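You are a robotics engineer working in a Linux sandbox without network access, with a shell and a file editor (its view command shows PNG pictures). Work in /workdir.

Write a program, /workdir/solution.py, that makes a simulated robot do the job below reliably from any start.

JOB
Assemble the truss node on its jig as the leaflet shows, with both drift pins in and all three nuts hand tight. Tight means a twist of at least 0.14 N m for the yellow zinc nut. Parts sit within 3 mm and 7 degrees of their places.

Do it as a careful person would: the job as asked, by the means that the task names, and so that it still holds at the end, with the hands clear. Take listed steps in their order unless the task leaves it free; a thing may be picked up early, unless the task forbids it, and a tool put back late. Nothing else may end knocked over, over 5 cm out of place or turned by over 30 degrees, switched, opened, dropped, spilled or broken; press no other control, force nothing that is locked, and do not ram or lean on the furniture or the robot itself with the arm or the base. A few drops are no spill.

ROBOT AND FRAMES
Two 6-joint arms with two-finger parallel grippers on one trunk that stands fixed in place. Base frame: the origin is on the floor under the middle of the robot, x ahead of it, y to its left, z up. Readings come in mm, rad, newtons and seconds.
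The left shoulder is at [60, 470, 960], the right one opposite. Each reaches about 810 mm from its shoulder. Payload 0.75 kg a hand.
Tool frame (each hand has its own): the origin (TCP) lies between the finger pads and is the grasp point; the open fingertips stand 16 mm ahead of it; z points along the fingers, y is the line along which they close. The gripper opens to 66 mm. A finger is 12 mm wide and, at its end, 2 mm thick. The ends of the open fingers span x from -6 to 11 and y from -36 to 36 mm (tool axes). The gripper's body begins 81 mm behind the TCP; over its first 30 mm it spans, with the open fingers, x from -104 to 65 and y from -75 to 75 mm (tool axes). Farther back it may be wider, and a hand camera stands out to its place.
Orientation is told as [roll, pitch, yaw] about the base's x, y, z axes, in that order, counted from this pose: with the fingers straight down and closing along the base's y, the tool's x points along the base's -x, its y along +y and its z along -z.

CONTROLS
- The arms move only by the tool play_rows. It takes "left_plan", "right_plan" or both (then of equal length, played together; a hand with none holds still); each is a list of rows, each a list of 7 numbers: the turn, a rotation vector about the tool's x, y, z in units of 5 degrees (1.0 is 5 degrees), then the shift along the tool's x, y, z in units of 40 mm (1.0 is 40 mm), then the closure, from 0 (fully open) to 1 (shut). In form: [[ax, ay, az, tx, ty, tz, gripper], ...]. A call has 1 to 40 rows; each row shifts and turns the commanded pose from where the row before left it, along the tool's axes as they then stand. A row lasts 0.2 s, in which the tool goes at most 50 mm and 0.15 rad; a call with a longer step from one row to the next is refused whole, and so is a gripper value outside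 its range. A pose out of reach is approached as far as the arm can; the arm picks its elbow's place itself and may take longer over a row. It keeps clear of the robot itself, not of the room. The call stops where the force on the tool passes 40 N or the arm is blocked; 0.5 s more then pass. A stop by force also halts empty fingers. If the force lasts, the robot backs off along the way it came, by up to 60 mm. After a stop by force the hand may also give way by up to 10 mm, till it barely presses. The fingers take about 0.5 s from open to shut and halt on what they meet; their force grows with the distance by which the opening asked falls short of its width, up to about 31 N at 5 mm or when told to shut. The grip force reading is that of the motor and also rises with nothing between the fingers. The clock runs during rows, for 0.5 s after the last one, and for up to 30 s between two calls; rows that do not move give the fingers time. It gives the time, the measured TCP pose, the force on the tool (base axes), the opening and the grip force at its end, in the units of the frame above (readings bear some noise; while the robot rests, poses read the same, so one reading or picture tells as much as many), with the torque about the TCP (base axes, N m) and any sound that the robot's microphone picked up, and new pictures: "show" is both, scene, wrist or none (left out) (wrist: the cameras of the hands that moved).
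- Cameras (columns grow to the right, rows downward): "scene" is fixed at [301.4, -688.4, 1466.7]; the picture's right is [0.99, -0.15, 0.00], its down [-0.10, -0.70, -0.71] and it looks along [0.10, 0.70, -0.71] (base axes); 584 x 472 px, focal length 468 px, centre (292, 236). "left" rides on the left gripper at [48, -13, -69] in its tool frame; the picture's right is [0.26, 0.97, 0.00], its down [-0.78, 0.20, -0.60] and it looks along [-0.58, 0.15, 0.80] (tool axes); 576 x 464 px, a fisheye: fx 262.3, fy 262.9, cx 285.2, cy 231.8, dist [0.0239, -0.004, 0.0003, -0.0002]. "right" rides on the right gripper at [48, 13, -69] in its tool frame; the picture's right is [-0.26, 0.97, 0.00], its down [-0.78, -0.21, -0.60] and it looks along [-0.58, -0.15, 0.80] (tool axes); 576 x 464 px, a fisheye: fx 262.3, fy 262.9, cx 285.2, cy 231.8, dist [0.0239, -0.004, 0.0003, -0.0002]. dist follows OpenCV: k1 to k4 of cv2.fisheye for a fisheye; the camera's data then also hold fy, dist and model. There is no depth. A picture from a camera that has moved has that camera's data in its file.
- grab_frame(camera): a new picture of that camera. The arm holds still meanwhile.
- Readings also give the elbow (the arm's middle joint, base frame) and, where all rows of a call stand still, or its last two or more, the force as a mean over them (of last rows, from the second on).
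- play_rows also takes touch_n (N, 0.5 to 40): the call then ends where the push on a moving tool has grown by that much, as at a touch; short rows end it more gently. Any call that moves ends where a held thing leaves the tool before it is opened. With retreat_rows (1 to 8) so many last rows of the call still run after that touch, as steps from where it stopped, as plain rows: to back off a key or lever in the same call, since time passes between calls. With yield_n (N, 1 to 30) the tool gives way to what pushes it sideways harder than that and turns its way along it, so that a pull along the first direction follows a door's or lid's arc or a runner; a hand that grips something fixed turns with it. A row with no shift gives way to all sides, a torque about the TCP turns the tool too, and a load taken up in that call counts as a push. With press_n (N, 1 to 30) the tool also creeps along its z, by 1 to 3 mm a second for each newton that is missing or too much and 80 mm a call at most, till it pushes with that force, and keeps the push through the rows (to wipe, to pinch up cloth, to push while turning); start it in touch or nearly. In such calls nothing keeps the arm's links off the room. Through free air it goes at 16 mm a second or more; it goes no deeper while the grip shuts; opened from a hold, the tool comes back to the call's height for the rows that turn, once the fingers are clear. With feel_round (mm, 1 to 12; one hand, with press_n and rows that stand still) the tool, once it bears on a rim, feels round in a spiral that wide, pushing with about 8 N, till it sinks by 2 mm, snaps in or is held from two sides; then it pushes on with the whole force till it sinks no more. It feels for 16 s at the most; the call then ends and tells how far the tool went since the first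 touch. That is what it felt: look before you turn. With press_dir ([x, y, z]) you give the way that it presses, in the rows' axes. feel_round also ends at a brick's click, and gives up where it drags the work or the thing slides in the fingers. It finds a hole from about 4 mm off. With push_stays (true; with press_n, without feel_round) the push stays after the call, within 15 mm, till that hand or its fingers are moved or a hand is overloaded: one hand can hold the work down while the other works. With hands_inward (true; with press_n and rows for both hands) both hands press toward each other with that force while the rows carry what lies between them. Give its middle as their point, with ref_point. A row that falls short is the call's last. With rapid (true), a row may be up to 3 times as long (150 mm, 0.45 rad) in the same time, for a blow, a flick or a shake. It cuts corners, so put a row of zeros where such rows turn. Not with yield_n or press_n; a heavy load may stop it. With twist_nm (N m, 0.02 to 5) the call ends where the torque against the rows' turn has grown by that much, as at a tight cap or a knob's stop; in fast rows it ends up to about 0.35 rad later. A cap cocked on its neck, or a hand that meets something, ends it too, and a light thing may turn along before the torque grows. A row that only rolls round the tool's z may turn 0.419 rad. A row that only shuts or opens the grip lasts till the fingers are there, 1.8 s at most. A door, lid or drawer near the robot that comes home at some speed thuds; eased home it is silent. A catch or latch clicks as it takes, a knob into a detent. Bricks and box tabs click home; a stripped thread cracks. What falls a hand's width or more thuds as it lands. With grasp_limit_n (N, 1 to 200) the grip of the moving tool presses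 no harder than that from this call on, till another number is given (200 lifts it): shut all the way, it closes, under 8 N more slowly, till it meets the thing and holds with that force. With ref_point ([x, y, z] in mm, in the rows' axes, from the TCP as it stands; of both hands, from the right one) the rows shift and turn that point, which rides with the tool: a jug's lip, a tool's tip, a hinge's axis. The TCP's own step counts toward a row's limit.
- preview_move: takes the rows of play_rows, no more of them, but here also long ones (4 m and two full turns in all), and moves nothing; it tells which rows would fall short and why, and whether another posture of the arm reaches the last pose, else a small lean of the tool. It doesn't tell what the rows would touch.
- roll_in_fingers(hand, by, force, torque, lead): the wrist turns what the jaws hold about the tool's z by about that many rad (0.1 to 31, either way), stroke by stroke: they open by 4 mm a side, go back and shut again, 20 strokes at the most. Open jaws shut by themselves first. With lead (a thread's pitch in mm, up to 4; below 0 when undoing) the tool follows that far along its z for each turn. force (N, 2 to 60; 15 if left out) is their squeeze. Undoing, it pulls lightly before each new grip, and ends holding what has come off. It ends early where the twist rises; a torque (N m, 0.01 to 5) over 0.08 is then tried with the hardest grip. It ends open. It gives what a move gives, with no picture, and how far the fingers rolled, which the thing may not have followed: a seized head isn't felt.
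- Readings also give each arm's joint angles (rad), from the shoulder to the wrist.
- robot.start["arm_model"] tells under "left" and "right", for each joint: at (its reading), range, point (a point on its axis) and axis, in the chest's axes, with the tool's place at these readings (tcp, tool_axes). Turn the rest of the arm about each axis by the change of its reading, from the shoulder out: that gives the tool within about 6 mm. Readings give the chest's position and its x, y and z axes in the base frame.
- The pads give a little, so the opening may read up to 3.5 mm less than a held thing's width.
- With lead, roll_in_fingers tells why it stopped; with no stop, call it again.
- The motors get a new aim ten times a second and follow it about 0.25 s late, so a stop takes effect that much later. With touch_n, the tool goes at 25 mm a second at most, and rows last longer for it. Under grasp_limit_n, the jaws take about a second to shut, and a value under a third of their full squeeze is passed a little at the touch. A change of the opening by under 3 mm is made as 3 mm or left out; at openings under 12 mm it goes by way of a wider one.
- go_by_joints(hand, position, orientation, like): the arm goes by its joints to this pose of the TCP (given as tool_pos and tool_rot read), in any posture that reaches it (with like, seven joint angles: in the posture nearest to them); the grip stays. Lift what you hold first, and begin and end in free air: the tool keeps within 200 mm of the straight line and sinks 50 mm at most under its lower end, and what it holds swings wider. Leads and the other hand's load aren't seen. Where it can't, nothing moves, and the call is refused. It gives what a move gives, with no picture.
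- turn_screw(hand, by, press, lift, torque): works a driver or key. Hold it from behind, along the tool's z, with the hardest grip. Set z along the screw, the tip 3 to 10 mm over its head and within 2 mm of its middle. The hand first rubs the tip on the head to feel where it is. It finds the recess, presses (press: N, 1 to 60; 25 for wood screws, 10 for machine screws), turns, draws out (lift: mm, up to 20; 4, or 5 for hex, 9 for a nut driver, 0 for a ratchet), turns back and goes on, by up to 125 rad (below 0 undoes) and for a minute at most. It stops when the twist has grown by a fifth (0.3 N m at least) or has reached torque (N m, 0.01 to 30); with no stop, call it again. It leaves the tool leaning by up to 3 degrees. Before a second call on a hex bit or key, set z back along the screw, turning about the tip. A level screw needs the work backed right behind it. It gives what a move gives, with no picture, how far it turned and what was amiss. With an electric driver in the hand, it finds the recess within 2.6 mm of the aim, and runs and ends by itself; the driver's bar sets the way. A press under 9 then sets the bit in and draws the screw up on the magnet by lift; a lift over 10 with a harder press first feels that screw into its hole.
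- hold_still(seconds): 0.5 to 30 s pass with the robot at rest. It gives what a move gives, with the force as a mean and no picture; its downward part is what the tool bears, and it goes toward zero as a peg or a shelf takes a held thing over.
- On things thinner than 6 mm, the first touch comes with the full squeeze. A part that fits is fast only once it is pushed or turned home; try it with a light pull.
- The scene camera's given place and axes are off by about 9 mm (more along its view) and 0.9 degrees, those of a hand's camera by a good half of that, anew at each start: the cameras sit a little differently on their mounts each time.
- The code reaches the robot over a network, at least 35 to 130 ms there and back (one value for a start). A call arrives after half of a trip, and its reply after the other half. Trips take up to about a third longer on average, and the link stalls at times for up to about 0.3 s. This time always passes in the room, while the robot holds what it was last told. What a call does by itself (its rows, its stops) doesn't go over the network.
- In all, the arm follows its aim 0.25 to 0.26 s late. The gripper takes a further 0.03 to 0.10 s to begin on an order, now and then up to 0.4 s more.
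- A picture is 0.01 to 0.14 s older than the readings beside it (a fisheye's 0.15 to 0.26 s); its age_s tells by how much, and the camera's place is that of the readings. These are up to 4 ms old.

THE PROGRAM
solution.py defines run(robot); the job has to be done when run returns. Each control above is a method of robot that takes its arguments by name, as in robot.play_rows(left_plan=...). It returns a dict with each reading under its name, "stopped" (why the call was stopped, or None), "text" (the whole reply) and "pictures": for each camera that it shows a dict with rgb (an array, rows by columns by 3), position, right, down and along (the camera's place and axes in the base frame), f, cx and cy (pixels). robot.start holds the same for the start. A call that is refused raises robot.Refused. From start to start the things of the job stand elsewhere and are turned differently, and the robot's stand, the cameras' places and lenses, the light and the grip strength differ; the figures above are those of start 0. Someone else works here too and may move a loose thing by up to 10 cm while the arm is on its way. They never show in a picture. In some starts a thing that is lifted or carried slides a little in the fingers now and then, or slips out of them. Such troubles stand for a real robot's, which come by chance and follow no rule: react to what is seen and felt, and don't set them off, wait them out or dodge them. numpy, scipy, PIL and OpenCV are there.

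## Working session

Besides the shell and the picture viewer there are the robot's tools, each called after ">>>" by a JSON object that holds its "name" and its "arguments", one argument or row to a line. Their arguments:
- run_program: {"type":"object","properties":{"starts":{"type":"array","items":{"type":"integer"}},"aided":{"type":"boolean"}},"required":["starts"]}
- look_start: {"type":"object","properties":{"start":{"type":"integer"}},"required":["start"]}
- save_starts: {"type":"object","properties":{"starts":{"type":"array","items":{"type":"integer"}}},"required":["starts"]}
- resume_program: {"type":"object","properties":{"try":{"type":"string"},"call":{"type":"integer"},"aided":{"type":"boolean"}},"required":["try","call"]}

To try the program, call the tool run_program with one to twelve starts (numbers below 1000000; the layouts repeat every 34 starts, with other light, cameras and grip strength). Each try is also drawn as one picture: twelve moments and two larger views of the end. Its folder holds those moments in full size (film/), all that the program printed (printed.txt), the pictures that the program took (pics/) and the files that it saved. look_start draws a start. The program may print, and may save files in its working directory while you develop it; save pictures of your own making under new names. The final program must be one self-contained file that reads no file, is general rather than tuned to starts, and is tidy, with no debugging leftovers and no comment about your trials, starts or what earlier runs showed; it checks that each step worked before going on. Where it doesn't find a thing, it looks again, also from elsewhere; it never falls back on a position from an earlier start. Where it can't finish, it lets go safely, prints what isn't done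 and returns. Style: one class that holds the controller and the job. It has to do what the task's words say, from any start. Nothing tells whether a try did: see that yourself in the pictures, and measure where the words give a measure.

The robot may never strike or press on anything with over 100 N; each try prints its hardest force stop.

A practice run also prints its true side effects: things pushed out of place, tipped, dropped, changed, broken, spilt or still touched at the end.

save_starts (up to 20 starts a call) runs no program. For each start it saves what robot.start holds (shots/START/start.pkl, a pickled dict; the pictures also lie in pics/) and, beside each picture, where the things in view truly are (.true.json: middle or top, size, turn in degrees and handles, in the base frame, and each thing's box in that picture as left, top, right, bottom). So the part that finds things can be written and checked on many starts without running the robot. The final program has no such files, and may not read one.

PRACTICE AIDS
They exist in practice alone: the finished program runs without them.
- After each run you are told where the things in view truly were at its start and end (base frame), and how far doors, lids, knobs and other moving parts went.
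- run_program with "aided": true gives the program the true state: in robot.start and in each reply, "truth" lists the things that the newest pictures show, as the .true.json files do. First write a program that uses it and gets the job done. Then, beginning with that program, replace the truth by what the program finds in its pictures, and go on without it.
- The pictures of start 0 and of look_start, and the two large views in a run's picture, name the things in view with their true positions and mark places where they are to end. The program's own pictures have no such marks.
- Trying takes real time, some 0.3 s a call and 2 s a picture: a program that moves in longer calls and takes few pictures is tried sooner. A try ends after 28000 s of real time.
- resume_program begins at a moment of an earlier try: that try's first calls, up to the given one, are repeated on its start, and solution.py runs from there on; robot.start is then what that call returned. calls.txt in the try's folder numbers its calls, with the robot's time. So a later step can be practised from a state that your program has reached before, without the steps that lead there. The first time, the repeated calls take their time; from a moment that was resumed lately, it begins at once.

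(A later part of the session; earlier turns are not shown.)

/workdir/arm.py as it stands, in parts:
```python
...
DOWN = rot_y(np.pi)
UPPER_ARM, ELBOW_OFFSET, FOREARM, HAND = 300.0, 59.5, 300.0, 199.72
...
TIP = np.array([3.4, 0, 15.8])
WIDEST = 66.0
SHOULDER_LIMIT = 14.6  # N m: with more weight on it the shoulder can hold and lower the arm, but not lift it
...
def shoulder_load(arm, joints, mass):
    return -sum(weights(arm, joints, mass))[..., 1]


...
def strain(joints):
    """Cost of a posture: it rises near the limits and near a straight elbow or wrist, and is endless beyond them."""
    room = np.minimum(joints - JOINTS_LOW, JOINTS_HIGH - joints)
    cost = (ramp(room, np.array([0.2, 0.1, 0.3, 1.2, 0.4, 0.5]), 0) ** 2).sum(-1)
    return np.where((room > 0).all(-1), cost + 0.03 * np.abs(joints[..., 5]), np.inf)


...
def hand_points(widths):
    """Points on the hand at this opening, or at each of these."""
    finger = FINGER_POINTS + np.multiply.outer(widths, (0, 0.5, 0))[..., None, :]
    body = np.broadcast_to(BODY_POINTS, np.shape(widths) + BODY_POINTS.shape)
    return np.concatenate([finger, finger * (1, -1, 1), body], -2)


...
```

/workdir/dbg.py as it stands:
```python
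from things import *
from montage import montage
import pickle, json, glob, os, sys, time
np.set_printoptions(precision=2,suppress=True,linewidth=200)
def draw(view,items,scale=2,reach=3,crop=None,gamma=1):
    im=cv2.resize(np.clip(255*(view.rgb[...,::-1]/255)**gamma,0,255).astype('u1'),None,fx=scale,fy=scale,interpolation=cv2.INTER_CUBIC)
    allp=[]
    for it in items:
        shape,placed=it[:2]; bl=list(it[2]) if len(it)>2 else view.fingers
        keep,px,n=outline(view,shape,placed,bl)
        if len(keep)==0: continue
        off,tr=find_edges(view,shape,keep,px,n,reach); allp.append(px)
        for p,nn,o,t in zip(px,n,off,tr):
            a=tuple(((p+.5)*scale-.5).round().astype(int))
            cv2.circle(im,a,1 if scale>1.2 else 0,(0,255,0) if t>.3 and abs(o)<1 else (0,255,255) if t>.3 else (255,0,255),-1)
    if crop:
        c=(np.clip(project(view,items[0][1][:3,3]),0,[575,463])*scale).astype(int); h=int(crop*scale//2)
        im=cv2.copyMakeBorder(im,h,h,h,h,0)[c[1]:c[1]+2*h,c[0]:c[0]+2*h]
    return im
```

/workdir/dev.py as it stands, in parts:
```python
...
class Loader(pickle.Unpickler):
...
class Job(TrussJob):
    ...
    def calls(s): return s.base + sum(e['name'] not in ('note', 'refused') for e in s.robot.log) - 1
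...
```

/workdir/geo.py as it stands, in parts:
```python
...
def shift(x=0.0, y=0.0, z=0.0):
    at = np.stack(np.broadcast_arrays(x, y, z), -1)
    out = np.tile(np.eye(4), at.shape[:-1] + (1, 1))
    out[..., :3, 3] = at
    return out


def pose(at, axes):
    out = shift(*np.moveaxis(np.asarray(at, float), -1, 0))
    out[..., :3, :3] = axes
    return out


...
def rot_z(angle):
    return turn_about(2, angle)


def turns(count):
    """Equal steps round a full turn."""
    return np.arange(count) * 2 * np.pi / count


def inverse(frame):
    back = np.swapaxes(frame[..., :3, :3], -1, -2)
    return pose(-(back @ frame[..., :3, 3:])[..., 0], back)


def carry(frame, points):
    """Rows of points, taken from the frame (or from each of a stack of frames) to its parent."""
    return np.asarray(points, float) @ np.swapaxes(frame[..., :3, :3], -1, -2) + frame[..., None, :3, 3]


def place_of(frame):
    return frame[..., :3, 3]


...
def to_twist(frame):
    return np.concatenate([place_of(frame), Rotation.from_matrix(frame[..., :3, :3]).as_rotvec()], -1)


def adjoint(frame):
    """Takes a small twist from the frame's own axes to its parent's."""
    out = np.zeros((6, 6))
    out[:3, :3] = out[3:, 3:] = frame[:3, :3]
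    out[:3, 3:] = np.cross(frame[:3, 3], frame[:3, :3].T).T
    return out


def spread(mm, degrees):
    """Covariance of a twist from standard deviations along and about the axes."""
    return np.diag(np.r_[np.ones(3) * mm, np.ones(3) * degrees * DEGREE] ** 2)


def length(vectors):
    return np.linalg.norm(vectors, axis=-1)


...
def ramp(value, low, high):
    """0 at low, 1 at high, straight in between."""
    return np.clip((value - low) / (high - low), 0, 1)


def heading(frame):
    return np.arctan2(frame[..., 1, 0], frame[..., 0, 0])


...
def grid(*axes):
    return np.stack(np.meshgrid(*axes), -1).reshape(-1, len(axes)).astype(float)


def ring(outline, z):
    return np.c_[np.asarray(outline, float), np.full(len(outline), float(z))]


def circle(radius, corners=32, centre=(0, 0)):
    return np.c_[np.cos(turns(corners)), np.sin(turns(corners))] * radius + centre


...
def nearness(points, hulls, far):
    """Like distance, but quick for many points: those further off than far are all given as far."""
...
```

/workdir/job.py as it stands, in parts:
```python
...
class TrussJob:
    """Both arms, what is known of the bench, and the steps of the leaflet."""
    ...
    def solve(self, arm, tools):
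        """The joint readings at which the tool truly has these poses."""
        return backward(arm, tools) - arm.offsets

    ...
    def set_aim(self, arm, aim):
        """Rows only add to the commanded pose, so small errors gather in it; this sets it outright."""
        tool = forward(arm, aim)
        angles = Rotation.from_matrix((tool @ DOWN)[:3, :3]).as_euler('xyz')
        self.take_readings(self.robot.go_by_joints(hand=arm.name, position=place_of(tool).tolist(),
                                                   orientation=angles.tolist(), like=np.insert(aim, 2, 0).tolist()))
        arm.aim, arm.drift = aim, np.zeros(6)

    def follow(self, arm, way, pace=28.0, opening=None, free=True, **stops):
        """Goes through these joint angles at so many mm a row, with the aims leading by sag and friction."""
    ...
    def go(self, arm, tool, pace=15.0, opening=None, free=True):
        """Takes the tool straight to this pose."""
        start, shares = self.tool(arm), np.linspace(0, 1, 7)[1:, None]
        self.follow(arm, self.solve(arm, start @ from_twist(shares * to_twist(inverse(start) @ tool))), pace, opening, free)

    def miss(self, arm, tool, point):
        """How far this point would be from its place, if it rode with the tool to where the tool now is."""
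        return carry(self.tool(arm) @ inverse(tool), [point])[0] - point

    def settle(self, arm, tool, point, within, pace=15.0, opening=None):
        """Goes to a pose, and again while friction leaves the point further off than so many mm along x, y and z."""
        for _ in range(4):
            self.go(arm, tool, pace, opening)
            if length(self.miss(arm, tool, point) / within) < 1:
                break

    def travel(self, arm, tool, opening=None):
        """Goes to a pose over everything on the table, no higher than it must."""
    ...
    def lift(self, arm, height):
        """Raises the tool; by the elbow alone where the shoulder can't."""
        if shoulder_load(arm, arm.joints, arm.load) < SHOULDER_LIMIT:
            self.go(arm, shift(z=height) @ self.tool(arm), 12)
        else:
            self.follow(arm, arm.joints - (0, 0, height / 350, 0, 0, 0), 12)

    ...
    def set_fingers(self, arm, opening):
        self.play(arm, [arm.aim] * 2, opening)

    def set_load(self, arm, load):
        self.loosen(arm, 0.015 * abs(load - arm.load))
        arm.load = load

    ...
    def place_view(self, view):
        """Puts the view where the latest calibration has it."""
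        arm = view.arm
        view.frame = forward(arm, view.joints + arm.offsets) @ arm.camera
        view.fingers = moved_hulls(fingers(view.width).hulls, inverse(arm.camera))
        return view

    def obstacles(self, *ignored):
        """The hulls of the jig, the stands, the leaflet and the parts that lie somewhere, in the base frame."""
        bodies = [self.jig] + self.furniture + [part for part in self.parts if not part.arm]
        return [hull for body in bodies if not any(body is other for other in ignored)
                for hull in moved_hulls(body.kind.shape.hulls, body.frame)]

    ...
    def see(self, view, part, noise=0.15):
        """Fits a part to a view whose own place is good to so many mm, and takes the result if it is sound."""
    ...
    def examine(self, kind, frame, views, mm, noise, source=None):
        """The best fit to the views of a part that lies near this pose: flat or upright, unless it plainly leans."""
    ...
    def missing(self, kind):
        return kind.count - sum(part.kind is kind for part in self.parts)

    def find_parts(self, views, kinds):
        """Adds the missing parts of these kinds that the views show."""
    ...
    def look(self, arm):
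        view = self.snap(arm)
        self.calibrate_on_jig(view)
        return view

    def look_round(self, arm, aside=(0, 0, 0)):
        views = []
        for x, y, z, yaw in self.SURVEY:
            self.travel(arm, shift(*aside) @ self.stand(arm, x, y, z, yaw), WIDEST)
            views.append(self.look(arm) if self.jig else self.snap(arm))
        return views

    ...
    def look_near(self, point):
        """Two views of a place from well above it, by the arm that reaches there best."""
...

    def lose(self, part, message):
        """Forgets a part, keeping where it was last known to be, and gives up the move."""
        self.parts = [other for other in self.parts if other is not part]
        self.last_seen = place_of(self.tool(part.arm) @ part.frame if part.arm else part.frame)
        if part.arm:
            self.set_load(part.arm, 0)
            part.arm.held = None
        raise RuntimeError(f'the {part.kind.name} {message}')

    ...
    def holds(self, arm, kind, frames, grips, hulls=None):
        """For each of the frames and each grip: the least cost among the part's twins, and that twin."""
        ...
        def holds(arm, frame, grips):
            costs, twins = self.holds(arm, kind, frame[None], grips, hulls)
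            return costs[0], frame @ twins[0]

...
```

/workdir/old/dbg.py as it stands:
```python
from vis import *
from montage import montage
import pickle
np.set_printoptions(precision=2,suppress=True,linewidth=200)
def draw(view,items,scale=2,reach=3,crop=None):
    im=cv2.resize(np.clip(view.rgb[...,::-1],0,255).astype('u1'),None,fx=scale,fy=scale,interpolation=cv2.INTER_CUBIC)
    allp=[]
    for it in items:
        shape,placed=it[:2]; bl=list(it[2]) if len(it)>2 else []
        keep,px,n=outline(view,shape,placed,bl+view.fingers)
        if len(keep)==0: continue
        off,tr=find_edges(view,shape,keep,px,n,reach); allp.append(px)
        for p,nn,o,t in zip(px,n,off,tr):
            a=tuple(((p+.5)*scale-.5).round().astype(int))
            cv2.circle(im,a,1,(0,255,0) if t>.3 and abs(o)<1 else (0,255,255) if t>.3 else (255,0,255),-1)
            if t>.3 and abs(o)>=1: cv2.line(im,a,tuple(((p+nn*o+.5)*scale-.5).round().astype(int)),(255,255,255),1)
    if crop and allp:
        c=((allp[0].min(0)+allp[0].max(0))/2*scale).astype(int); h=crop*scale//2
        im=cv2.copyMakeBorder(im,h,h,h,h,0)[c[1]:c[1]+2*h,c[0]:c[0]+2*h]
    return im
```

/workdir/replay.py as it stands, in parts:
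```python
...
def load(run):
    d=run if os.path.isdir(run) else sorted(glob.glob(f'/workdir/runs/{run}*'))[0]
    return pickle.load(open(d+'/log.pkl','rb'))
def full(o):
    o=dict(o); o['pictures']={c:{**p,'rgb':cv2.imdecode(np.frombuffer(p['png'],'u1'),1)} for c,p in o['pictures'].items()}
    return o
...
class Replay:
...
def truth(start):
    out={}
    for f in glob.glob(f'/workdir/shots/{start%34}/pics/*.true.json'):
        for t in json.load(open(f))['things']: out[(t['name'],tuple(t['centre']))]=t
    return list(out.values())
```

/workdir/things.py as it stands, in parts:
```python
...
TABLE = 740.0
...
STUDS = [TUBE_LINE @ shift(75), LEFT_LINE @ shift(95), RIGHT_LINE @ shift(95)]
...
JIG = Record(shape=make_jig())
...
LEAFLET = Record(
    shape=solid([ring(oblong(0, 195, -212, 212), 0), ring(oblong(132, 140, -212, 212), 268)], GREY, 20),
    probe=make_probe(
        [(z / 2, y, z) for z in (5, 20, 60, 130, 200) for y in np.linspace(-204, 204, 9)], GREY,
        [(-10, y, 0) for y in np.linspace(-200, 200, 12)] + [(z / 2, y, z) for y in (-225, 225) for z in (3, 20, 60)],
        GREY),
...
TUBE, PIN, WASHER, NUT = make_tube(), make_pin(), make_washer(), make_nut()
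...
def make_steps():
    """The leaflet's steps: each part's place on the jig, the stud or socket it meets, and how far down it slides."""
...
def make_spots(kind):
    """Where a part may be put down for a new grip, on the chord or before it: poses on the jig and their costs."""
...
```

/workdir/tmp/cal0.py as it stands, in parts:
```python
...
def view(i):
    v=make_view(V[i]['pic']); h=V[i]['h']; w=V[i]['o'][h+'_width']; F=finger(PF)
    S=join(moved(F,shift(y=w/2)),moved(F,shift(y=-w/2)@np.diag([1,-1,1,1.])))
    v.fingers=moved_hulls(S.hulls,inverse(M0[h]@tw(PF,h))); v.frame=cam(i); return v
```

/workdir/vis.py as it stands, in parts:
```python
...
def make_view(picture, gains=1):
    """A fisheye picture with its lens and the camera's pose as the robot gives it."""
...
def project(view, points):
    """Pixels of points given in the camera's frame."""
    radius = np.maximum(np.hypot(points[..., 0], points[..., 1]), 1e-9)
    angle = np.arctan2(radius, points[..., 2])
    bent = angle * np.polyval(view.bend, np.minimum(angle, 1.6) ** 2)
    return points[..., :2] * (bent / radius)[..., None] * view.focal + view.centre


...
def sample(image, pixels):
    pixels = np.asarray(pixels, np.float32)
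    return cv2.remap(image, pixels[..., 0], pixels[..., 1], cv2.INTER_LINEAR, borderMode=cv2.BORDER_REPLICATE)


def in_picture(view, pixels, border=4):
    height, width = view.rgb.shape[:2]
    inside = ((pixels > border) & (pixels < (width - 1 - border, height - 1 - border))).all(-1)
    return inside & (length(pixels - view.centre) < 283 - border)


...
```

```bash
cd /workdir && python show.py 019_start0 341 392 -q | cut -c1-200; cat views.py
```

```text
   jig v341 share 0.64 n 198 change [-0.05 -0.23 -0.06] [-0.02 -0.03  0.05]
   inspect washer v341 share 0.94 n 34 change [ 0.93  0.35 -0.48] at [437.67 -19.97 785.19] onjig [75.93  0.36 45.02] yaw -104.5 lean 0.0
== left washer call 341 index 341
   plan washer held False right cost 1.81 -> left washer [67.18 67.18 45.5 ] toolz [ 0.24 -0.24 -0.94] took 0.2
   jig v345 share 1.00 n 18 change [0. 0. 0.] [0. 0. 0.]
   inspect washer v345 share 0.83 n 48 change [-0.46 -0.61 -0.37] at [ 388.42 -327.48  760.  ] onjig [  27.25 -307.23   19.6 ] yaw -135.5 lean 0.0
   plan washer held False right cost 1.81 -> left washer [67.18 67.18 45.5 ] toolz [ 0.    0.34 -0.94] took 0.1
   jig v349 share 0.44 n 213 change [1.47 0.61 0.85] [-0.17  0.13  0.04]
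   inspect washer v349 share 0.88 n 51 change [ 0.62  0.04 -0.59] at [ 389.04 -327.44  759.41] onjig [  27.88 -307.21   18.98] yaw -136.2 lean 0.1
   plan washer held False right cost 1.81 -> left washer [67.18 67.18 45.5 ] toolz [ 0.01  0.34 -0.94] took 0.1
   jig v355 share 0.36 n 92 change [0. 0. 0.] [0. 0. 0.]
   held washer v355 share 0.92 n 48 change [ 0.52  0.13 -0.71] [ 0.3  -0.23  0.06] w 26.7
   plan washer held True right cost 6.36 -> None [ 0.  70.  53.5] toolz [-0.24 -0.24 -0.94] took 0.5
   jig v359 share 0.72 n 196 change [-1.75  2.25 -2.52] [-0.18 -0.36 -0.01]
   held washer v359 share 0.87 n 45 change [ 0.13 -0.02 -0.13] [-0.1  -0.08 -0.16] w 26.7
   jig v366 share 0.69 n 242 change [ 0.2  -0.3   0.11] [-0.03  0.03  0.07]
   inspect washer v366 share 0.83 n 48 change [2.48 1.54 0.16] at [364.34  51.41 793.82] onjig [ 2.49 71.54 53.66] yaw -165.4 lean 0.0
== left washer call 366 index 366
   plan washer held False left cost 1.23 -> left washer [67.18 67.18 45.5 ] toolz [-0. -0. -1.] took 0.2
   jig v371 share 0.63 n 287 change [0.51 0.18 1.18] [ 0.04  0.16 -0.1 ]
   inspect washer v371 share 0.86 n 50 change [ 0.2  -0.21 -0.21] at [364.54  51.2  793.61] onjig [ 2.69 71.34 53.45] yaw -165.4 lean 0.0
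   plan washer held False left cost 1.23 -> left washer [67.18 67.18 45.5 ] toolz [ 0. -0. -1.] took 0.2
   jig v377 share 0.79 n 252 change [-0.09 -0.13  0.03] [-0.   -0.01  0.01]
   held washer v377 share 0.82 n 40 change [0.8 0.1 0.2] [-0.01 -1.19  0.11] w 24.9
   plan washer held True left cost 0.56 -> left washer [67.18 67.18 45.5 ] toolz [ 0.01 -0.02 -1.  ] took 0.0
   jig v380 share 0.68 n 137 change [-0.09 -0.34 -0.6 ] [ 0.06 -0.04  0.  ]
   held washer v380 share 0.53 n 26 change [ 0.13 -0.05 -0.16] [-0.09 -0.25 -0.02] w 24.9
   jig v382 share 0.72 n 136 change [0.07 0.14 0.08] [-0.03  0.01 -0.  ]
   held washer v382 share 0.54 n 27 change [ 0.   -0.05 -0.11] [-0.15  0.37 -0.01] w 24.9
   jig v391 share 0.60 n 217 change [ 0.02 -0.19  0.11] [-0.02  0.01  0.02]
   inspect washer v391 share 0.08 n 3 change [ 0.02 -0.02  0.  ] at [429.06  46.84 785.67] onjig [67.18 67.18 45.5 ] yaw -165.0 lean 0.0
== left washer call 391 index 391
   plan washer held False right cost 1.82 -> left washer [67.18 67.18 45.5 ] toolz [ 0.07  0.33 -0.94] took 0.2
"""views.py RUN idx...: draws the notes' fits on these views -> tmp/o.png"""
from replay import *
KN={k.name:k for k in KINDS}
def views(run, idx, scale=1.0, crop=None, cols=2):
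    log=load(run); calls=[e for e in log if e['name']!='note']; ims=[]
    for i in idx:
        o=full(calls[i]['o']); cam=list(o['pictures'])[0]; v=make_view(o['pictures'][cam]); items=[]
        for e in log:
            if e['name']=='note' and e.get('view')==i:
                if e['what']=='jig' and not crop: items.append((JIG.shape,inverse(e['frame'])@e['jig'] if 0 else e['placed']))
                elif 'kind' in e: items.insert(0,(KN[e['kind']].shape,e['placed']))
        im=draw(v,items,scale,crop=crop if items else None,gamma=0.8); cv2.putText(im,str(i),(5,20),0,0.7,(255,255,255),2); ims.append(im)
    h=max(i.shape[0] for i in ims); w=max(i.shape[1] for i in ims)
    ims=[cv2.copyMakeBorder(i,0,h-i.shape[0],0,w-i.shape[1],0) for i in ims]
    while len(ims)%cols and len(ims)>cols: ims.append(ims[0]*0)
    cv2.imwrite('tmp/o.png',np.vstack([np.hstack(ims[k:k+cols]) for k in range(0,len(ims),cols)]))
if __name__=='__main__':
    opt=dict(a[1:].split('=') for a in sys.argv if a[0]=='-'); a=[x for x in sys.argv[1:] if x[0]!='-']
    views(a[0],[int(x) for x in a[1:]],float(opt.get('s',1)),int(opt.get('crop',0)) or None,int(opt.get('c',2)))
```

```bash
cd /workdir && python - <<'EOF'
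from replay import *
log=load('019_start0'); calls=[e for e in log if e['name']!='note']
ims=[]
for i in (341,380,382,391):
    o=full(calls[i]['o']); p=list(o['pictures'].values())[0]; v=make_view(p)
    e=[e for e in log if e['name']=='note' and e.get('view')==i and 'kind' in e][0]
    c=project(v,place_of(e['placed'])).astype(int)
    ims.append(cv2.resize(p['rgb'][max(c[1]-80,0):c[1]+80,c[0]-80:c[0]+80,::-1],(560,560),interpolation=cv2.INTER_CUBIC))
cv2.imwrite('tmp/o.png',np.vstack([np.hstack(ims[:2]),np.hstack(ims[2:])]))
EOF
```

```text
(no output)
```

View /workdir/tmp/o.png

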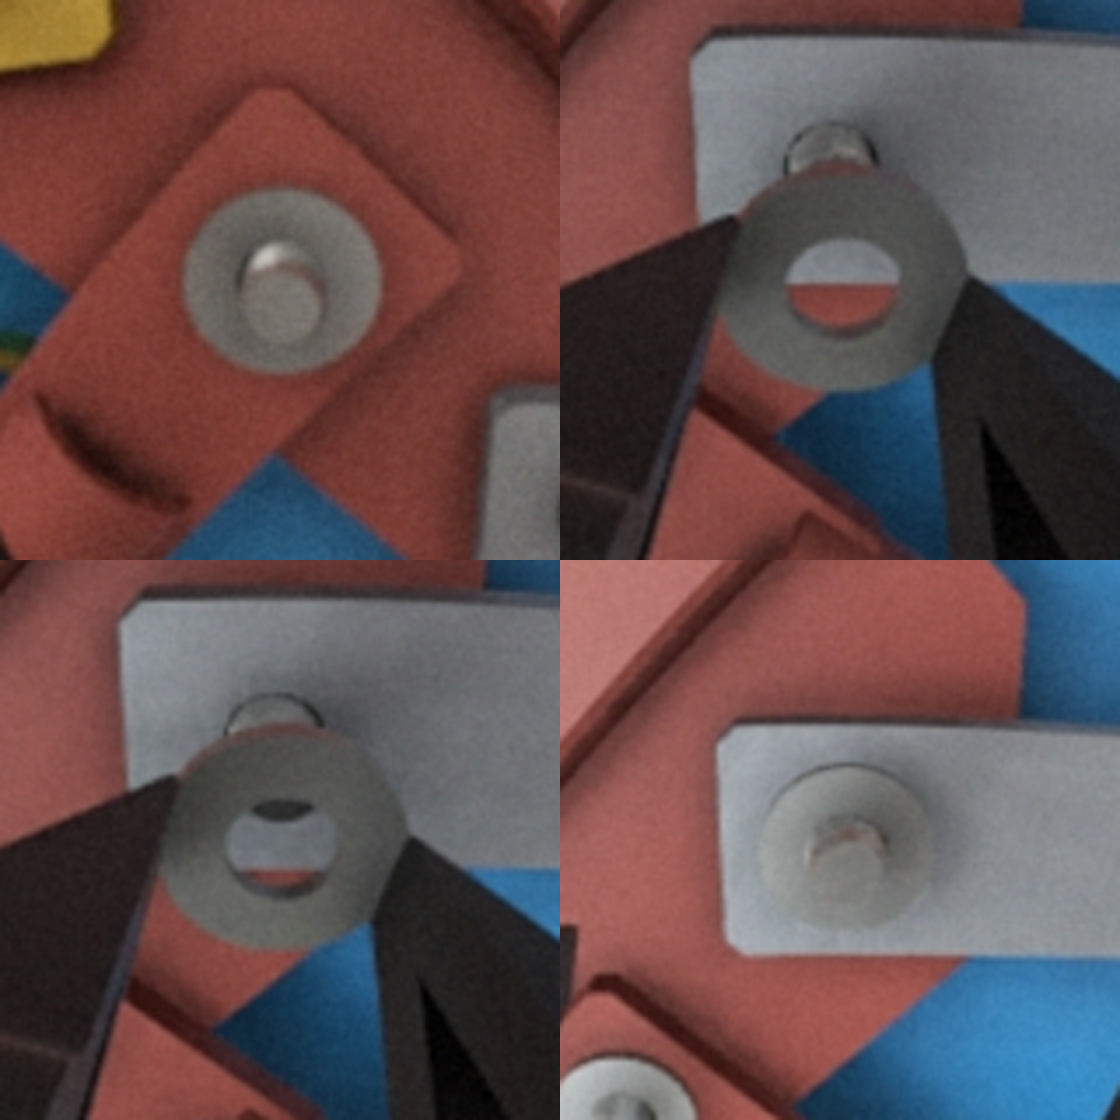

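```bash
cd /workdir && cat > tmp/w1.py <<'EOF'
from replay import *
def rim_contrast(view, frame, radius):
    shifts = shift(*grid((-0.7,0,0.7),(-0.7,0,0.7)).T)
    radii = radius + np.array([-4,-2,-1,1,2,4.])
    pts = np.stack([ring(circle(r,48),0) for r in radii]).reshape(-1,3)
    px = project(view, carry(inverse(view.frame) @ frame @ shifts, pts))
    c = np.log(sample(view.rgb, px)+4).reshape(9,6,8,6,3).mean(3)
    d = length(c[:,0::2]-c[:,1::2])
    m = np.median(d,-1)
    return m[m[:,1].argmax()]
log=load(sys.argv[1]); calls=[e for e in log if e['name']!='note']
for e in log:
    if e.get('what')=='jig' and e['view']>80:
        o=full(calls[e['view']]['o']); v=make_view(list(o['pictures'].values())[0]); v.frame=e['frame']
        f=e['jig']@STUDS[1]@shift(z=47)
        p=carry(inverse(v.frame),[place_of(f)])[0]; px=project(v,p)
        if length(p)<190 and in_picture(v,px,30) and px[1]<250:
            print(e['view'], length(p).round(), px.round(), (rim_contrast(v,f,14)*100).round(1))
EOF
python tmp/w1.py 019_start0
cat > tmp/p2.py <<'EOF'
from replay import *
import io
exec(open('dev.py').read().split('class Logged')[0])
def restore(run, call=None):
    log=load(run); e=next(e for e in log if e.get('what')=='checkpoint' and (call is None or e['call']==call))
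    j=TrussJob(Replay(log)); vars(j).update(Loader(io.BytesIO(e['state'])).load()); return j
if __name__=='__main__':
  for run in ('019_start20','019_start11'):
    j=restore(run); t=next(p for p in j.parts if p.kind is TUBE); print(run, t.frame.round(2), j.jig.frame[:3,3], [(b.kind is LEAFLET, b.frame[:3,3].round(), heading(b.frame)) for b in j.furniture])
    print([x for x in truth(int(run[9:])) if 'tube' in x['name'] or 'rest' in x['name']])
    for arm in j.arms:
        for name,f in (('src',t.frame),('dst',j.jig.frame@make_steps()[0].frame)):
            a=j.holds(arm,TUBE,f[None],TUBE.grips)[0][0]; b=j.holds(arm,TUBE,f[None],TUBE.grips,j.obstacles(t))[0][0]
            print(arm.name,name,np.isfinite(a).sum(),a.min(),np.isfinite(b).sum(),b.min())
EOF
python tmp/p2.py
```

```text
94 145.0 [445. 146.] [10.   7.2  3.6]
101 166.0 [422. 131.] [9.8 5.8 3.6]
106 175.0 [189. 216.] [8.8 8.3 5.5]
112 170.0 [189. 214.] [ 5.4  9.5 12.5]
329 150.0 [363. 213.] [2.9 3.7 2.1]
331 138.0 [379. 231.] [5.4 6.3 3.1]
341 160.0 [358. 193.] [ 9.2 14.9  4.6]
359 152.0 [174. 206.] [5.7 9.9 6.6]
366 166.0 [182. 171.] [13.3  6.4  5.1]
371 180.0 [356. 230.] [ 7.4  7.4 10.1]
377 174.0 [366. 234.] [6.2 5.9 9.8]
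380 135.0 [298. 172.] [7.5 7.3 3.6]
382 121.0 [300. 177.] [15.   7.4  4.8]
391 148.0 [296. 152.] [ 9.4 11.3  9.2]
407 115.0 [256. 121.] [ 8.8 26.4 14. ]
409 102.0 [271. 154.] [16.6 19.7 16.6]
418 127.0 [268. 101.] [ 4.  33.5 12.9]
019_start20 [[ -0.96   0.27   0.03 743.56]
 [ -0.27  -0.95  -0.16 313.69]
 [ -0.01  -0.16   0.99 757.31]
 [  0.     0.     0.     1.  ]] [361.48 -19.87 740.01] [(True, array([ 692., -109.,  740.]), np.float64(-0.11948964853766257)), (False, array([ 483., -367.,  740.]), np.float64(-0.10548894660706853)), (False, array([413., 323., 740.]), np.float64(-0.032841562766242394))]
[{'name': 'tube strut', 'centre': [743.0, 314.0, 757.0], 'size': [40.0, 160.0, 34.0], 'yaw': 106.0, 'tilt': 0, 'foot_top_z': [740.0, 774.0], 'box': [337, 279, 362, 328]}, {'name': 'brace rest', 'centre': [411.0, 322.0, 750.0], 'size': [200.0, 250.0, 21.0], 'yaw': -92.0, 'tilt': 0, 'foot_top_z': [740.0, 761.0], 'box': [337, 76, 505, 234]}]
left src 12 10.06761341937631 7 11.614994393865539
left dst 26 3.1315832656116207 19 4.19287198532449
right src 0 inf 0 inf
right dst 39 0.5677599657669636 31 0.6367675127960231
019_start11 [[  0.06  -0.79  -0.61 681.17]
 [ -1.    -0.05  -0.04 387.83]
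 [  0.     0.61  -0.79 756.9 ]
 [  0.     0.     0.     1.  ]] [409.81 132.27 740.06] [(True, array([741.,  44., 740.]), np.float64(-0.06807681939062815)), (False, array([ 542., -163.,  740.]), np.float64(0.024058450552693067)), (False, array([543., 468., 740.]), np.float64(-0.07752169170704759))]
[{'name': 'tube strut', 'centre': [682.0, 385.0, 757.0], 'size': [40.0, 160.0, 34.0], 'yaw': -176.0, 'tilt': 37, 'foot_top_z': [731.0, 783.0], 'box': [210, 232, 315, 262]}, {'name': 'brace rest', 'centre': [544.0, 465.0, 750.0], 'size': [200.0, 250.0, 21.0], 'yaw': -95.0, 'tilt': 0, 'foot_top_z': [740.0, 761.0], 'box': [248, 65, 446, 257]}]
left src 23 3.434643561165875 2 13.244871176092882
left dst 51 0.054930348888141495 41 0.054930348888141495
right src 0 inf 0 inf
right dst 0 inf 0 inf
```

```bash
cd /workdir && python - <<'EOF'
from replay import *
log=load('025_start0'); out=[]
for e in log:
    if e['name']=='play_rows':
        o=e['o']; R=Rotation.from_euler('xyz',o['right_tool_rot']).as_matrix()@DOWN[:3,:3]
        out.append((round(float(np.dot(o['right_ft_torque'],R[:,2])),2),o['right_width'],o['right_gripper_force']))
print(out[-45:])
EOF
cat tmp/p1.py
```

```text
[(0.0, 33.1, 0.1), (-0.02, 33.1, 0.1), (0.06, 18.0, 31.1), (0.01, 18.0, 31.1), (-0.0, 18.0, 31.0), (0.02, 33.1, 0.0), (-0.03, 33.1, 0.1), (0.03, 33.1, 0.2), (-0.0, 18.0, 31.2), (0.06, 18.0, 30.7), (0.1, 18.0, 31.2), (0.03, 33.1, 0.1), (0.0, 33.1, 0.0), (0.02, 33.1, 0.0), (-0.01, 18.0, 31.2), (0.04, 18.0, 30.6), (0.08, 18.0, 30.7), (-0.02, 33.1, 0.1), (-0.03, 33.1, 0.0), (-0.01, 33.1, 0.1), (0.03, 18.0, 30.9), (-0.01, 18.0, 30.9), (-0.02, 18.0, 30.8), (0.03, 33.1, 0.0), (-0.04, 33.1, 0.1), (-0.02, 33.1, 0.0), (-0.03, 18.0, 30.9), (-0.01, 18.0, 31.1), (0.0, 18.0, 30.7), (0.07, 33.1, 0.1), (-0.03, 33.1, 0.0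), (0.02, 33.1, 0.1), (0.01, 18.0, 31.0), (-0.15, 18.3, 30.7), (-0.3, 18.3, 30.8), (-0.4, 18.8, 31.0), (-0.35, 19.1, 31.5), (-0.32, 19.4, 31.2), (-0.32, 19.7, 30.9), (-0.29, 20.0, 30.8), (-0.26, 20.3, 31.1), (-0.12, 20.6, 30.6), (-0.13, 20.6, 30.5), (-0.04, 32.8, 0.1), (-0.01, 32.8, 0.1)]
from replay import *
for st in map(int,sys.argv[1:]):
    j=TrussJob(Replay(load(f'runs/010_start{st}')))
    for a in j.arms: a.aim=a.joints
    V=[]
    for e in j.robot.calls:
        if e['name']=='grab_frame':
            a=j.arms[e['k']['camera']=='right']; j.robot=Record(grab_frame=lambda camera:full(e['o'])); V.append(j.snap(a))
        else: j.take_readings(e['o'])
    j.look_round=lambda arm:[v for v in V if v.arm is arm]; j.set_aim=lambda *a:0; j.survey()
    print('==',st,place_of(j.jig.frame).round())
    for step in make_steps():
        goal=place_of(j.jig.frame@step.frame)
        part=min([p for p in j.parts if p.kind is step.kind and not p.step],key=lambda p:length(place_of(p.frame)-goal)); out=[]
        for leg in range(3):
            t0=time.time(); m=j.plan(part,step,j.arms)
            if not np.isfinite(m.cost): out.append('NONE'); break
            tgt=j.jig.frame@m.target
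            seat=[g for g in (inverse(part.frame@part.kind.twins)@m.tool)]
            out.append('%s %.1f tilt%.0f %s %.1fs'%(m.arm.name[0],m.cost,lean(m.tool)/DEGREE,'goal' if m.step else '(%d,%d,%d,%d°)'%(*place_of(m.target),heading(m.target)/DEGREE),time.time()-t0))
            part.frame=tgt
            if m.step: break
        part.frame=j.jig.frame@step.frame; part.step=step
        print('  %-16s'%step.name,' | '.join(out))
```

```bash
cd /workdir && cp job.py old/job_v2.py && cp things.py old/things_v2.py && python - <<'EOF'
s=open('job.py').read()
head=s[:s.index("    def lose(self, part, message):")]
tail='''    def forget(self, part):
        """Drops a part from what is known, keeping only where it last was."""
        self.parts = [other for other in self.parts if other is not part]
        self.last_seen = place_of(self.tool(part.arm) @ part.frame if part.arm else part.frame)
        if part.arm:
            self.set_load(part.arm, 0)
            part.arm.held = None

    def search(self, kind):
        """Looks for a missing part: first where one was lost, then all round, beginning with the arm in use."""
        count, point, self.last_seen = self.missing(kind), self.last_seen, None
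        views = self.look_near(np.r_[point[:2], TABLE + 20]) if point is not None else []
        for arm in [None] + sorted(self.arms, key=lambda arm: arm.parked):
            views += self.look_round(arm, self.random.uniform(-25, 25, 3)) if arm else []
            if views:
                self.find_parts([self.place_view(view) for view in views], [kind])
            if self.missing(kind) < count:
                break

    def inspect(self, view, part):
        """Measures a part that lies somewhere in a close view of it."""
        found = self.examine(part.kind, part.frame, [view], 4, 0.15, part)
        if found.share < 0.45 or found.count < 20:
            self.forget(part)
            raise RuntimeError(f"the {part.kind.name} isn't where it was")
        part.frame, part.doubt = found.frame, found.doubt

    def confirm(self, arm, part, doubt):
        """Looks whether a part is where it was left, and else where it has got to."""
        view, trial = self.look(arm), Record(**{**vars(part), 'doubt': doubt, 'source': part})
        if self.see(view, trial).share > 0.45:
            part.frame = trial.frame
        else:
            self.inspect(view, part)

    # ------------------------------------------------------------ planning

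    def reach_costs(self, arm, tools, mass):
        """The cost of the arm's posture, with this mass in the hand, at each pose of the tool and a little above it."""
        costs = np.full(tools.shape[:-2], np.inf)
        near = length(place_of(tools) - HAND * tools[..., :3, 2] - arm.shoulder) < 606
        joints = self.solve(arm, tools[near])
        costs[near] = strain(joints) + 0.3 * np.minimum(strain(self.solve(arm, shift(z=30) @ tools[near])), 20)
        if mass > 0.1:
            costs[near] += 4 * np.maximum(shoulder_load(arm, joints, mass) - SHOULDER_LIMIT + 0.8, 0) ** 2
        return costs

    def crowding(self, tools, widths, hulls):
        """The cost of what is near the hand as it comes down to each of these grips."""
        def room(points):
            return np.minimum(nearness(points, hulls, 6), points[..., 2] - TABLE).min(-1)

        wide = carry(tools, hand_points(widths + 2 * self.GAP))
        tips = carry(tools, hand_points(widths)[..., hand_points(0)[:, 2] > 10, :])
        touch = np.minimum(room(wide), room(tips))
        side = np.min([room(wide + (0, 0, rise)) for rise in (5, 14, 28)] + [room(tips + (0, 0, 5))], 0)
        costs = 3 * ramp(touch, 0, -1.5) + 4 * ramp(side, 4.5, -0.5) ** 2
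        return np.where((touch > -1.5) & (side > -0.5), costs, np.inf)

    def holds(self, arm, kind, frames, grips, hulls=None, turn=0.0, near=None):
        """For each of the frames and each grip: the least cost among the part's twins, and that twin's pose.

        turn: the grip must serve as well with the part turned this far clockwise. near: a tool pose to keep near.
        """
        seats = kind.twins[:, None] @ grips.frames
        rises = np.einsum('fi,tgij->ftgj', frames[:, 2, :3], seats[..., :3, :3])
        frame, twin, grip = able = np.nonzero((rises[..., 2] < -0.3) & (np.abs(rises[..., 1]) < 0.6))
        tools = frames[frame] @ seats[twin, grip]
        costs = self.reach_costs(arm, tools, kind.mass) + 2 * rises[able][:, 1] ** 2
        if turn:
            costs += self.reach_costs(arm, (frames @ rot_z(-turn))[frame] @ seats[twin, grip], kind.mass)
        if near is not None:
            costs += 2 * length(tools[:, :3, :3] - near[:3, :3]).max(-1)
        if hulls is not None:
            within = np.isfinite(costs)
            costs[within] += self.crowding(tools[within], grips.widths[grip[within]], hulls)
        table = np.full(rises.shape[:3], np.inf)
        table[able] = costs
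        return table.min(1), frames[:, None] @ kind.twins[table.argmin(1)]

    def free_spots(self, kind, hulls):
        """The spots where a part of this kind has room to be put down, and their costs."""
        spots, costs = make_spots(kind)
        points = carry(self.jig.frame @ spots, kind.points)
        free = nearness(points + (0, 0, 14), hulls, 13).min(1) > 12
        free &= nearness(points, hulls[len(JIG.shape.hulls):], 20).min(1) > 19
        return self.jig.frame @ spots[free], costs[free]

    def plan(self, part, step, arms, near=None):
        """The cheapest next move of a part by one of these arms: to its step's place, or to a spot for a new grip.

        Without a step the part is only put aside.
        """
        kind, hulls, grips = part.kind, self.obstacles(part), part.kind.grips
        if part.arm:
            grips = Record(frames=inverse(part.frame)[None], widths=np.array([part.width]), costs=np.zeros(1))
        starts = [(np.zeros((1, 1)), part.frame[None, None]) if part.arm
                  else self.holds(arm, kind, part.frame[None], grips, hulls, near=near) for arm in arms]

        def best_move(frames, step, extra):
            moves = []
            for arm, (costs, sources) in zip(arms, starts):
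                onward, targets = self.holds(arm, kind, frames, grips, hulls, step.turn if step else 0)
                total = costs + grips.costs + onward + extra
                target, best = np.unravel_index(total.argmin(), total.shape)
                moves.append(Record(arm=arm, cost=total.min(), step=step, tool=sources[0, best] @ grips.frames[best],
                                    width=grips.widths[best], target=inverse(self.jig.frame) @ targets[target, best]))
            return min(moves, key=lambda move: move.cost)

        def cost_after(spots, hulls=None):
            return np.min([(self.holds(arm, kind, spots, kind.grips, hulls)[0] + costs).min(1)
                           for arm, costs in zip(self.arms, ends)], 0)

        best = best_move(self.jig.frame @ step.frames, step, 0) if step else Record(cost=np.inf)
        if best.cost < 3:
            return best
        spots, extras = self.free_spots(kind, hulls)
        extras += 2.5 if step else 2 * ramp(np.abs(spots[:, 1, 3]), 220, 60)
        ends = [kind.grips.costs + (self.holds(arm, kind, self.jig.frame @ step.frames, kind.grips, hulls,
                                               step.turn)[0].min(0) if step else 0) for arm in self.arms]
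        bounds = np.min([(self.holds(arm, kind, spots, grips)[0] + costs + grips.costs).min(1)
                         for arm, (costs, _) in zip(arms, starts)], 0) + cost_after(spots) + extras
        for index in np.argsort(bounds)[:40]:
            if bounds[index] + 0.3 < best.cost:
                move = best_move(spots[[index]], None, cost_after(spots[[index]], hulls)[0] + extras[index])
                best = move if move.cost < best.cost else best
        return best

    def plan_strokes(self, nut):
        """The arm and the grip that best turn a nut on its stud, the heading where a stroke begins, and its span."""
        headings, hulls, options = turns(72), self.obstacles(nut), []
        tools = shift(*place_of(nut.frame)) @ rot_z(headings)[:, None] @ SPANNER.frames
        for arm in self.arms:
            costs = self.reach_costs(arm, tools, 0) + SPANNER.costs + 0.2 * arm.parked
            within = np.isfinite(costs)
            costs[within] += self.crowding(tools[within], SPANNER.widths[0] + 4, hulls)
            for flats in range(1, 6):
                worst = np.max([np.roll(costs, back, 0) for back in range(12 * flats + 3)], 0) + 3 / flats
                first, grip = np.unravel_index(worst.argmin(), worst.shape)
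                options.append(Record(cost=worst.min(), arm=arm, grip=SPANNER.frames[grip], first=headings[first],
                                      span=flats * FLAT))
        return min(options, key=lambda option: option.cost)

    @staticmethod
    def feasible(move, part):
        if not np.isfinite(move.cost):
            raise RuntimeError(f'no way was found to handle the {part.kind.name}')
        return move

    # ------------------------------------------------------------ handling

    def pick(self, part, step):
        """Looks at a part from just above, grips it and lifts it."""
        move = self.plan(part, step, self.arms)
        if not np.isfinite(move.cost):
            self.forget(part)
        for _ in range(3):
            arm, seen_from = self.feasible(move, part).arm, move.tool
            self.travel(arm, shift(z=self.HOVER) @ move.tool, WIDEST)
            self.inspect(self.look(arm), part)
            move = self.feasible(self.plan(part, step, [arm], seen_from), part)
            change = to_twist(inverse(seen_from) @ move.tool)
            if length(change[:3]) < 15 and length(change[3:]) < 0.6:
                break
        else:
            raise RuntimeError(f"the {part.kind.name} wasn't seen clearly")
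        tips = carry(move.tool, [TIP])[0]
        self.go(arm, shift(z=22) @ move.tool, 25)
        self.settle(arm, shift(z=12) @ move.tool, tips, (1.2, 1.2, 3), 10, move.width + 2 * self.GAP)
        self.go(arm, shift(z=-1.0 * (part.kind is WASHER)) @ move.tool, 6, free=False)
        if self.miss(arm, move.tool, tips)[2] > 1.5:
            self.go(arm, shift(z=-1.5) @ move.tool, 4, free=False)
        frame = inverse(self.tool(arm)) @ part.frame
        self.set_fingers(arm, 0)
        if not self.grips(arm, move.width):
            raise RuntimeError(f'the fingers missed the {part.kind.name}')
        frame[1, 3] = 0
        part.frame, part.doubt, part.width, part.arm, arm.held = frame, spread(2, 4), move.width, arm, part
        self.set_load(arm, part.kind.mass)
        self.lift(arm, 50 if part.kind is PIN else 35)
        self.see_held(arm)

    @staticmethod
    def grips(arm, width):
        return -4.5 < arm.width - width < 3.5

    def see_held(self, arm):
        """Takes a picture to learn where the fingers are over the jig, and how the part, which may slide, sits."""
        part, trials = arm.held, []
        if not self.grips(arm, part.width):
            raise RuntimeError(f"the {part.kind.name} isn't in the {arm.name} hand")
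        view, back = self.look(arm), adjoint(inverse(part.frame))
        for slide, bonus in ((1, 1.25), (5, 1)):
            doubt = part.doubt + back @ spread((slide, 0.2, slide), (0.3, 3 * slide, 0.3)) @ back.T
            trial = Record(**{**vars(part), 'doubt': doubt, 'source': part})
            fit = self.see(view, trial, 0.05)
            trials.append((fit.count * bonus, trial))
            if fit.share > 0.7:
                break
        best = max(trials, key=lambda pair: pair[0])[1]
        part.frame, part.doubt = best.frame, best.doubt

    def tool_for(self, move, rise):
        """The tool's pose with the held part so far over the move's target."""
        return shift(z=rise) @ self.jig.frame @ move.target @ inverse(move.arm.held.frame)

    def place(self, move):
        """Sets the held part down at the move's target, over its stud or into its socket if it has one."""
        arm, part, step = move.arm, move.arm.held, move.step
        entry = step.entry if step else 0
        self.travel(arm, self.tool_for(move, entry + 22))
        self.see_held(arm)
        self.go(arm, self.tool_for(move, entry + 6), 10)
        if step and not any(self.enter(move, aside) for aside in self.ASIDE):
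            self.place(self.feasible(self.plan(part, None, [arm]), part))
            raise RuntimeError(f"the {step.name} didn't go on")
        if step and step.turn:
            self.go(arm, self.tool(arm), free=False)
            frame = shift(*place_of(self.jig.frame @ step.frame @ shift(z=THREAD)))
            frame = frame @ rot_z(heading(self.tool(arm) @ part.frame))
        else:
            self.go(arm, self.tool_for(move, -1.5), 6, free=False)
            self.set_load(arm, 0)
            self.go(arm, self.tool_for(move, -1.5), 6, free=False)
            frame = self.jig.frame @ move.target
        part.frame, part.arm, arm.held = frame, None, None
        self.set_load(arm, 0)
        self.let_go(arm)
        if step and step.shows:
            self.confirm(arm, part, spread(0.7, 1.5))

    def enter(self, move, aside):
        """One try at getting the held part onto its stud, into its socket or into the thread."""
        arm, step = move.arm, move.step
        axis = place_of(self.jig.frame @ step.axis)
        self.see_held(arm)
        self.settle(arm, shift(*aside) @ self.tool_for(move, step.entry + 3), axis, (0.7, 0.7, 2.5), 6)
        pressed = shift(*aside) @ self.tool_for(move, step.entry - (4.5 if step.turn else 8))
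        self.go(arm, pressed, 4, free=False)
        if step.turn:
            turned = self.swing(arm, pressed, axis, step.turn, 6, free=False)
            self.go(arm, shift(z=12) @ turned, 4, free=False)
            entered = self.miss(arm, turned, axis)[2] < 8 and self.grips(arm, arm.held.width)
        else:
            self.see_held(arm)
            entered = self.miss(arm, self.tool_for(move, step.entry), axis)[2] < -4
        if not entered:
            self.go(arm, self.tool_for(move, step.entry + 7), 8)
        return entered

    def let_go(self, arm):
        self.set_fingers(arm, min(arm.width + 2 * self.GAP, WIDEST))
        self.go(arm, shift(z=self.HOVER) @ self.tool(arm), 12)
        self.set_fingers(arm, WIDEST)

    # ------------------------------------------------------------ running a nut down

    def swing(self, arm, tool, axis, angle, pace=15.0, sink=0.0, **options):
        """Takes the tool from this pose clockwise round an upright axis, and gives the pose that it aimed at last."""
        shares = np.linspace(0, 1, 2 + int(abs(angle) / 0.1))
        tools = shift(*axis) @ shift(z=-sink * shares) @ rot_z(-angle * shares) @ shift(*-axis) @ tool
        self.follow(arm, self.solve(arm, tools), pace, **options)
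        return tools[-1]

    def tighten(self, nut, step):
        """Runs a nut down stroke by stroke, till the wrist's torque shows it tight."""
        strokes = self.feasible(self.plan_strokes(nut), nut)
        arm, wide, seat = strokes.arm, SPANNER.widths[0] + 14, place_of(self.jig.frame @ step.frame)

        def next_stroke():
            start = strokes.first + 0.1 - (strokes.first + 0.1 - heading(nut.frame)) % FLAT
            nut.frame = shift(*seat[:2], max(nut.frame[2, 3], seat[2])) @ rot_z(start)
            return nut.frame @ strokes.grip, max(start - strokes.first + strokes.span, 0.3)

        self.travel(arm, shift(z=20) @ next_stroke()[0], wide)
        self.look(arm)
        seat = place_of(self.jig.frame @ step.frame)
        left = (nut.frame[2, 3] - seat[2]) / LEAD + 4 * np.pi
        tool, span = next_stroke()
        while left > 0 and not nut.tight:
            self.settle(arm, tool, seat, (2.5, 2.5, 1.8), 6)
            self.set_fingers(arm, 0)
            if not self.grips(arm, SPANNER.widths[0]):
                raise RuntimeError(f'the fingers missed the {step.name}')
            rest = nut.frame[2, 3] - seat[2]
            try:
                self.swing(arm, tool, seat, span, 6 if rest < LEAD * (span + 1) else 15, np.clip(span * LEAD, 0, rest),
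                           free=False, twist_nm=0.15)
            except RuntimeError:
                nut.tight = self.try_tight(arm, seat)
            turned = (heading(nut.frame) - heading(self.tool(arm) @ inverse(strokes.grip)) + 0.3) % (2 * np.pi) - 0.3
            left, nut.frame = left - max(turned, 0.5), shift(z=-turned * LEAD) @ nut.frame @ rot_z(-turned)
            if not nut.tight:
                self.set_fingers(arm, wide)
                self.set_aim(arm, arm.aim - arm.drift)
                back, (tool, span) = turned, next_stroke()
                back = FLAT * np.round((turned + span - strokes.span * 0 - span) / FLAT) if False else back
        self.let_go(arm)
'''
open('job_new.py','w').write(head+tail)
EOF
```

```text
(no output)
```

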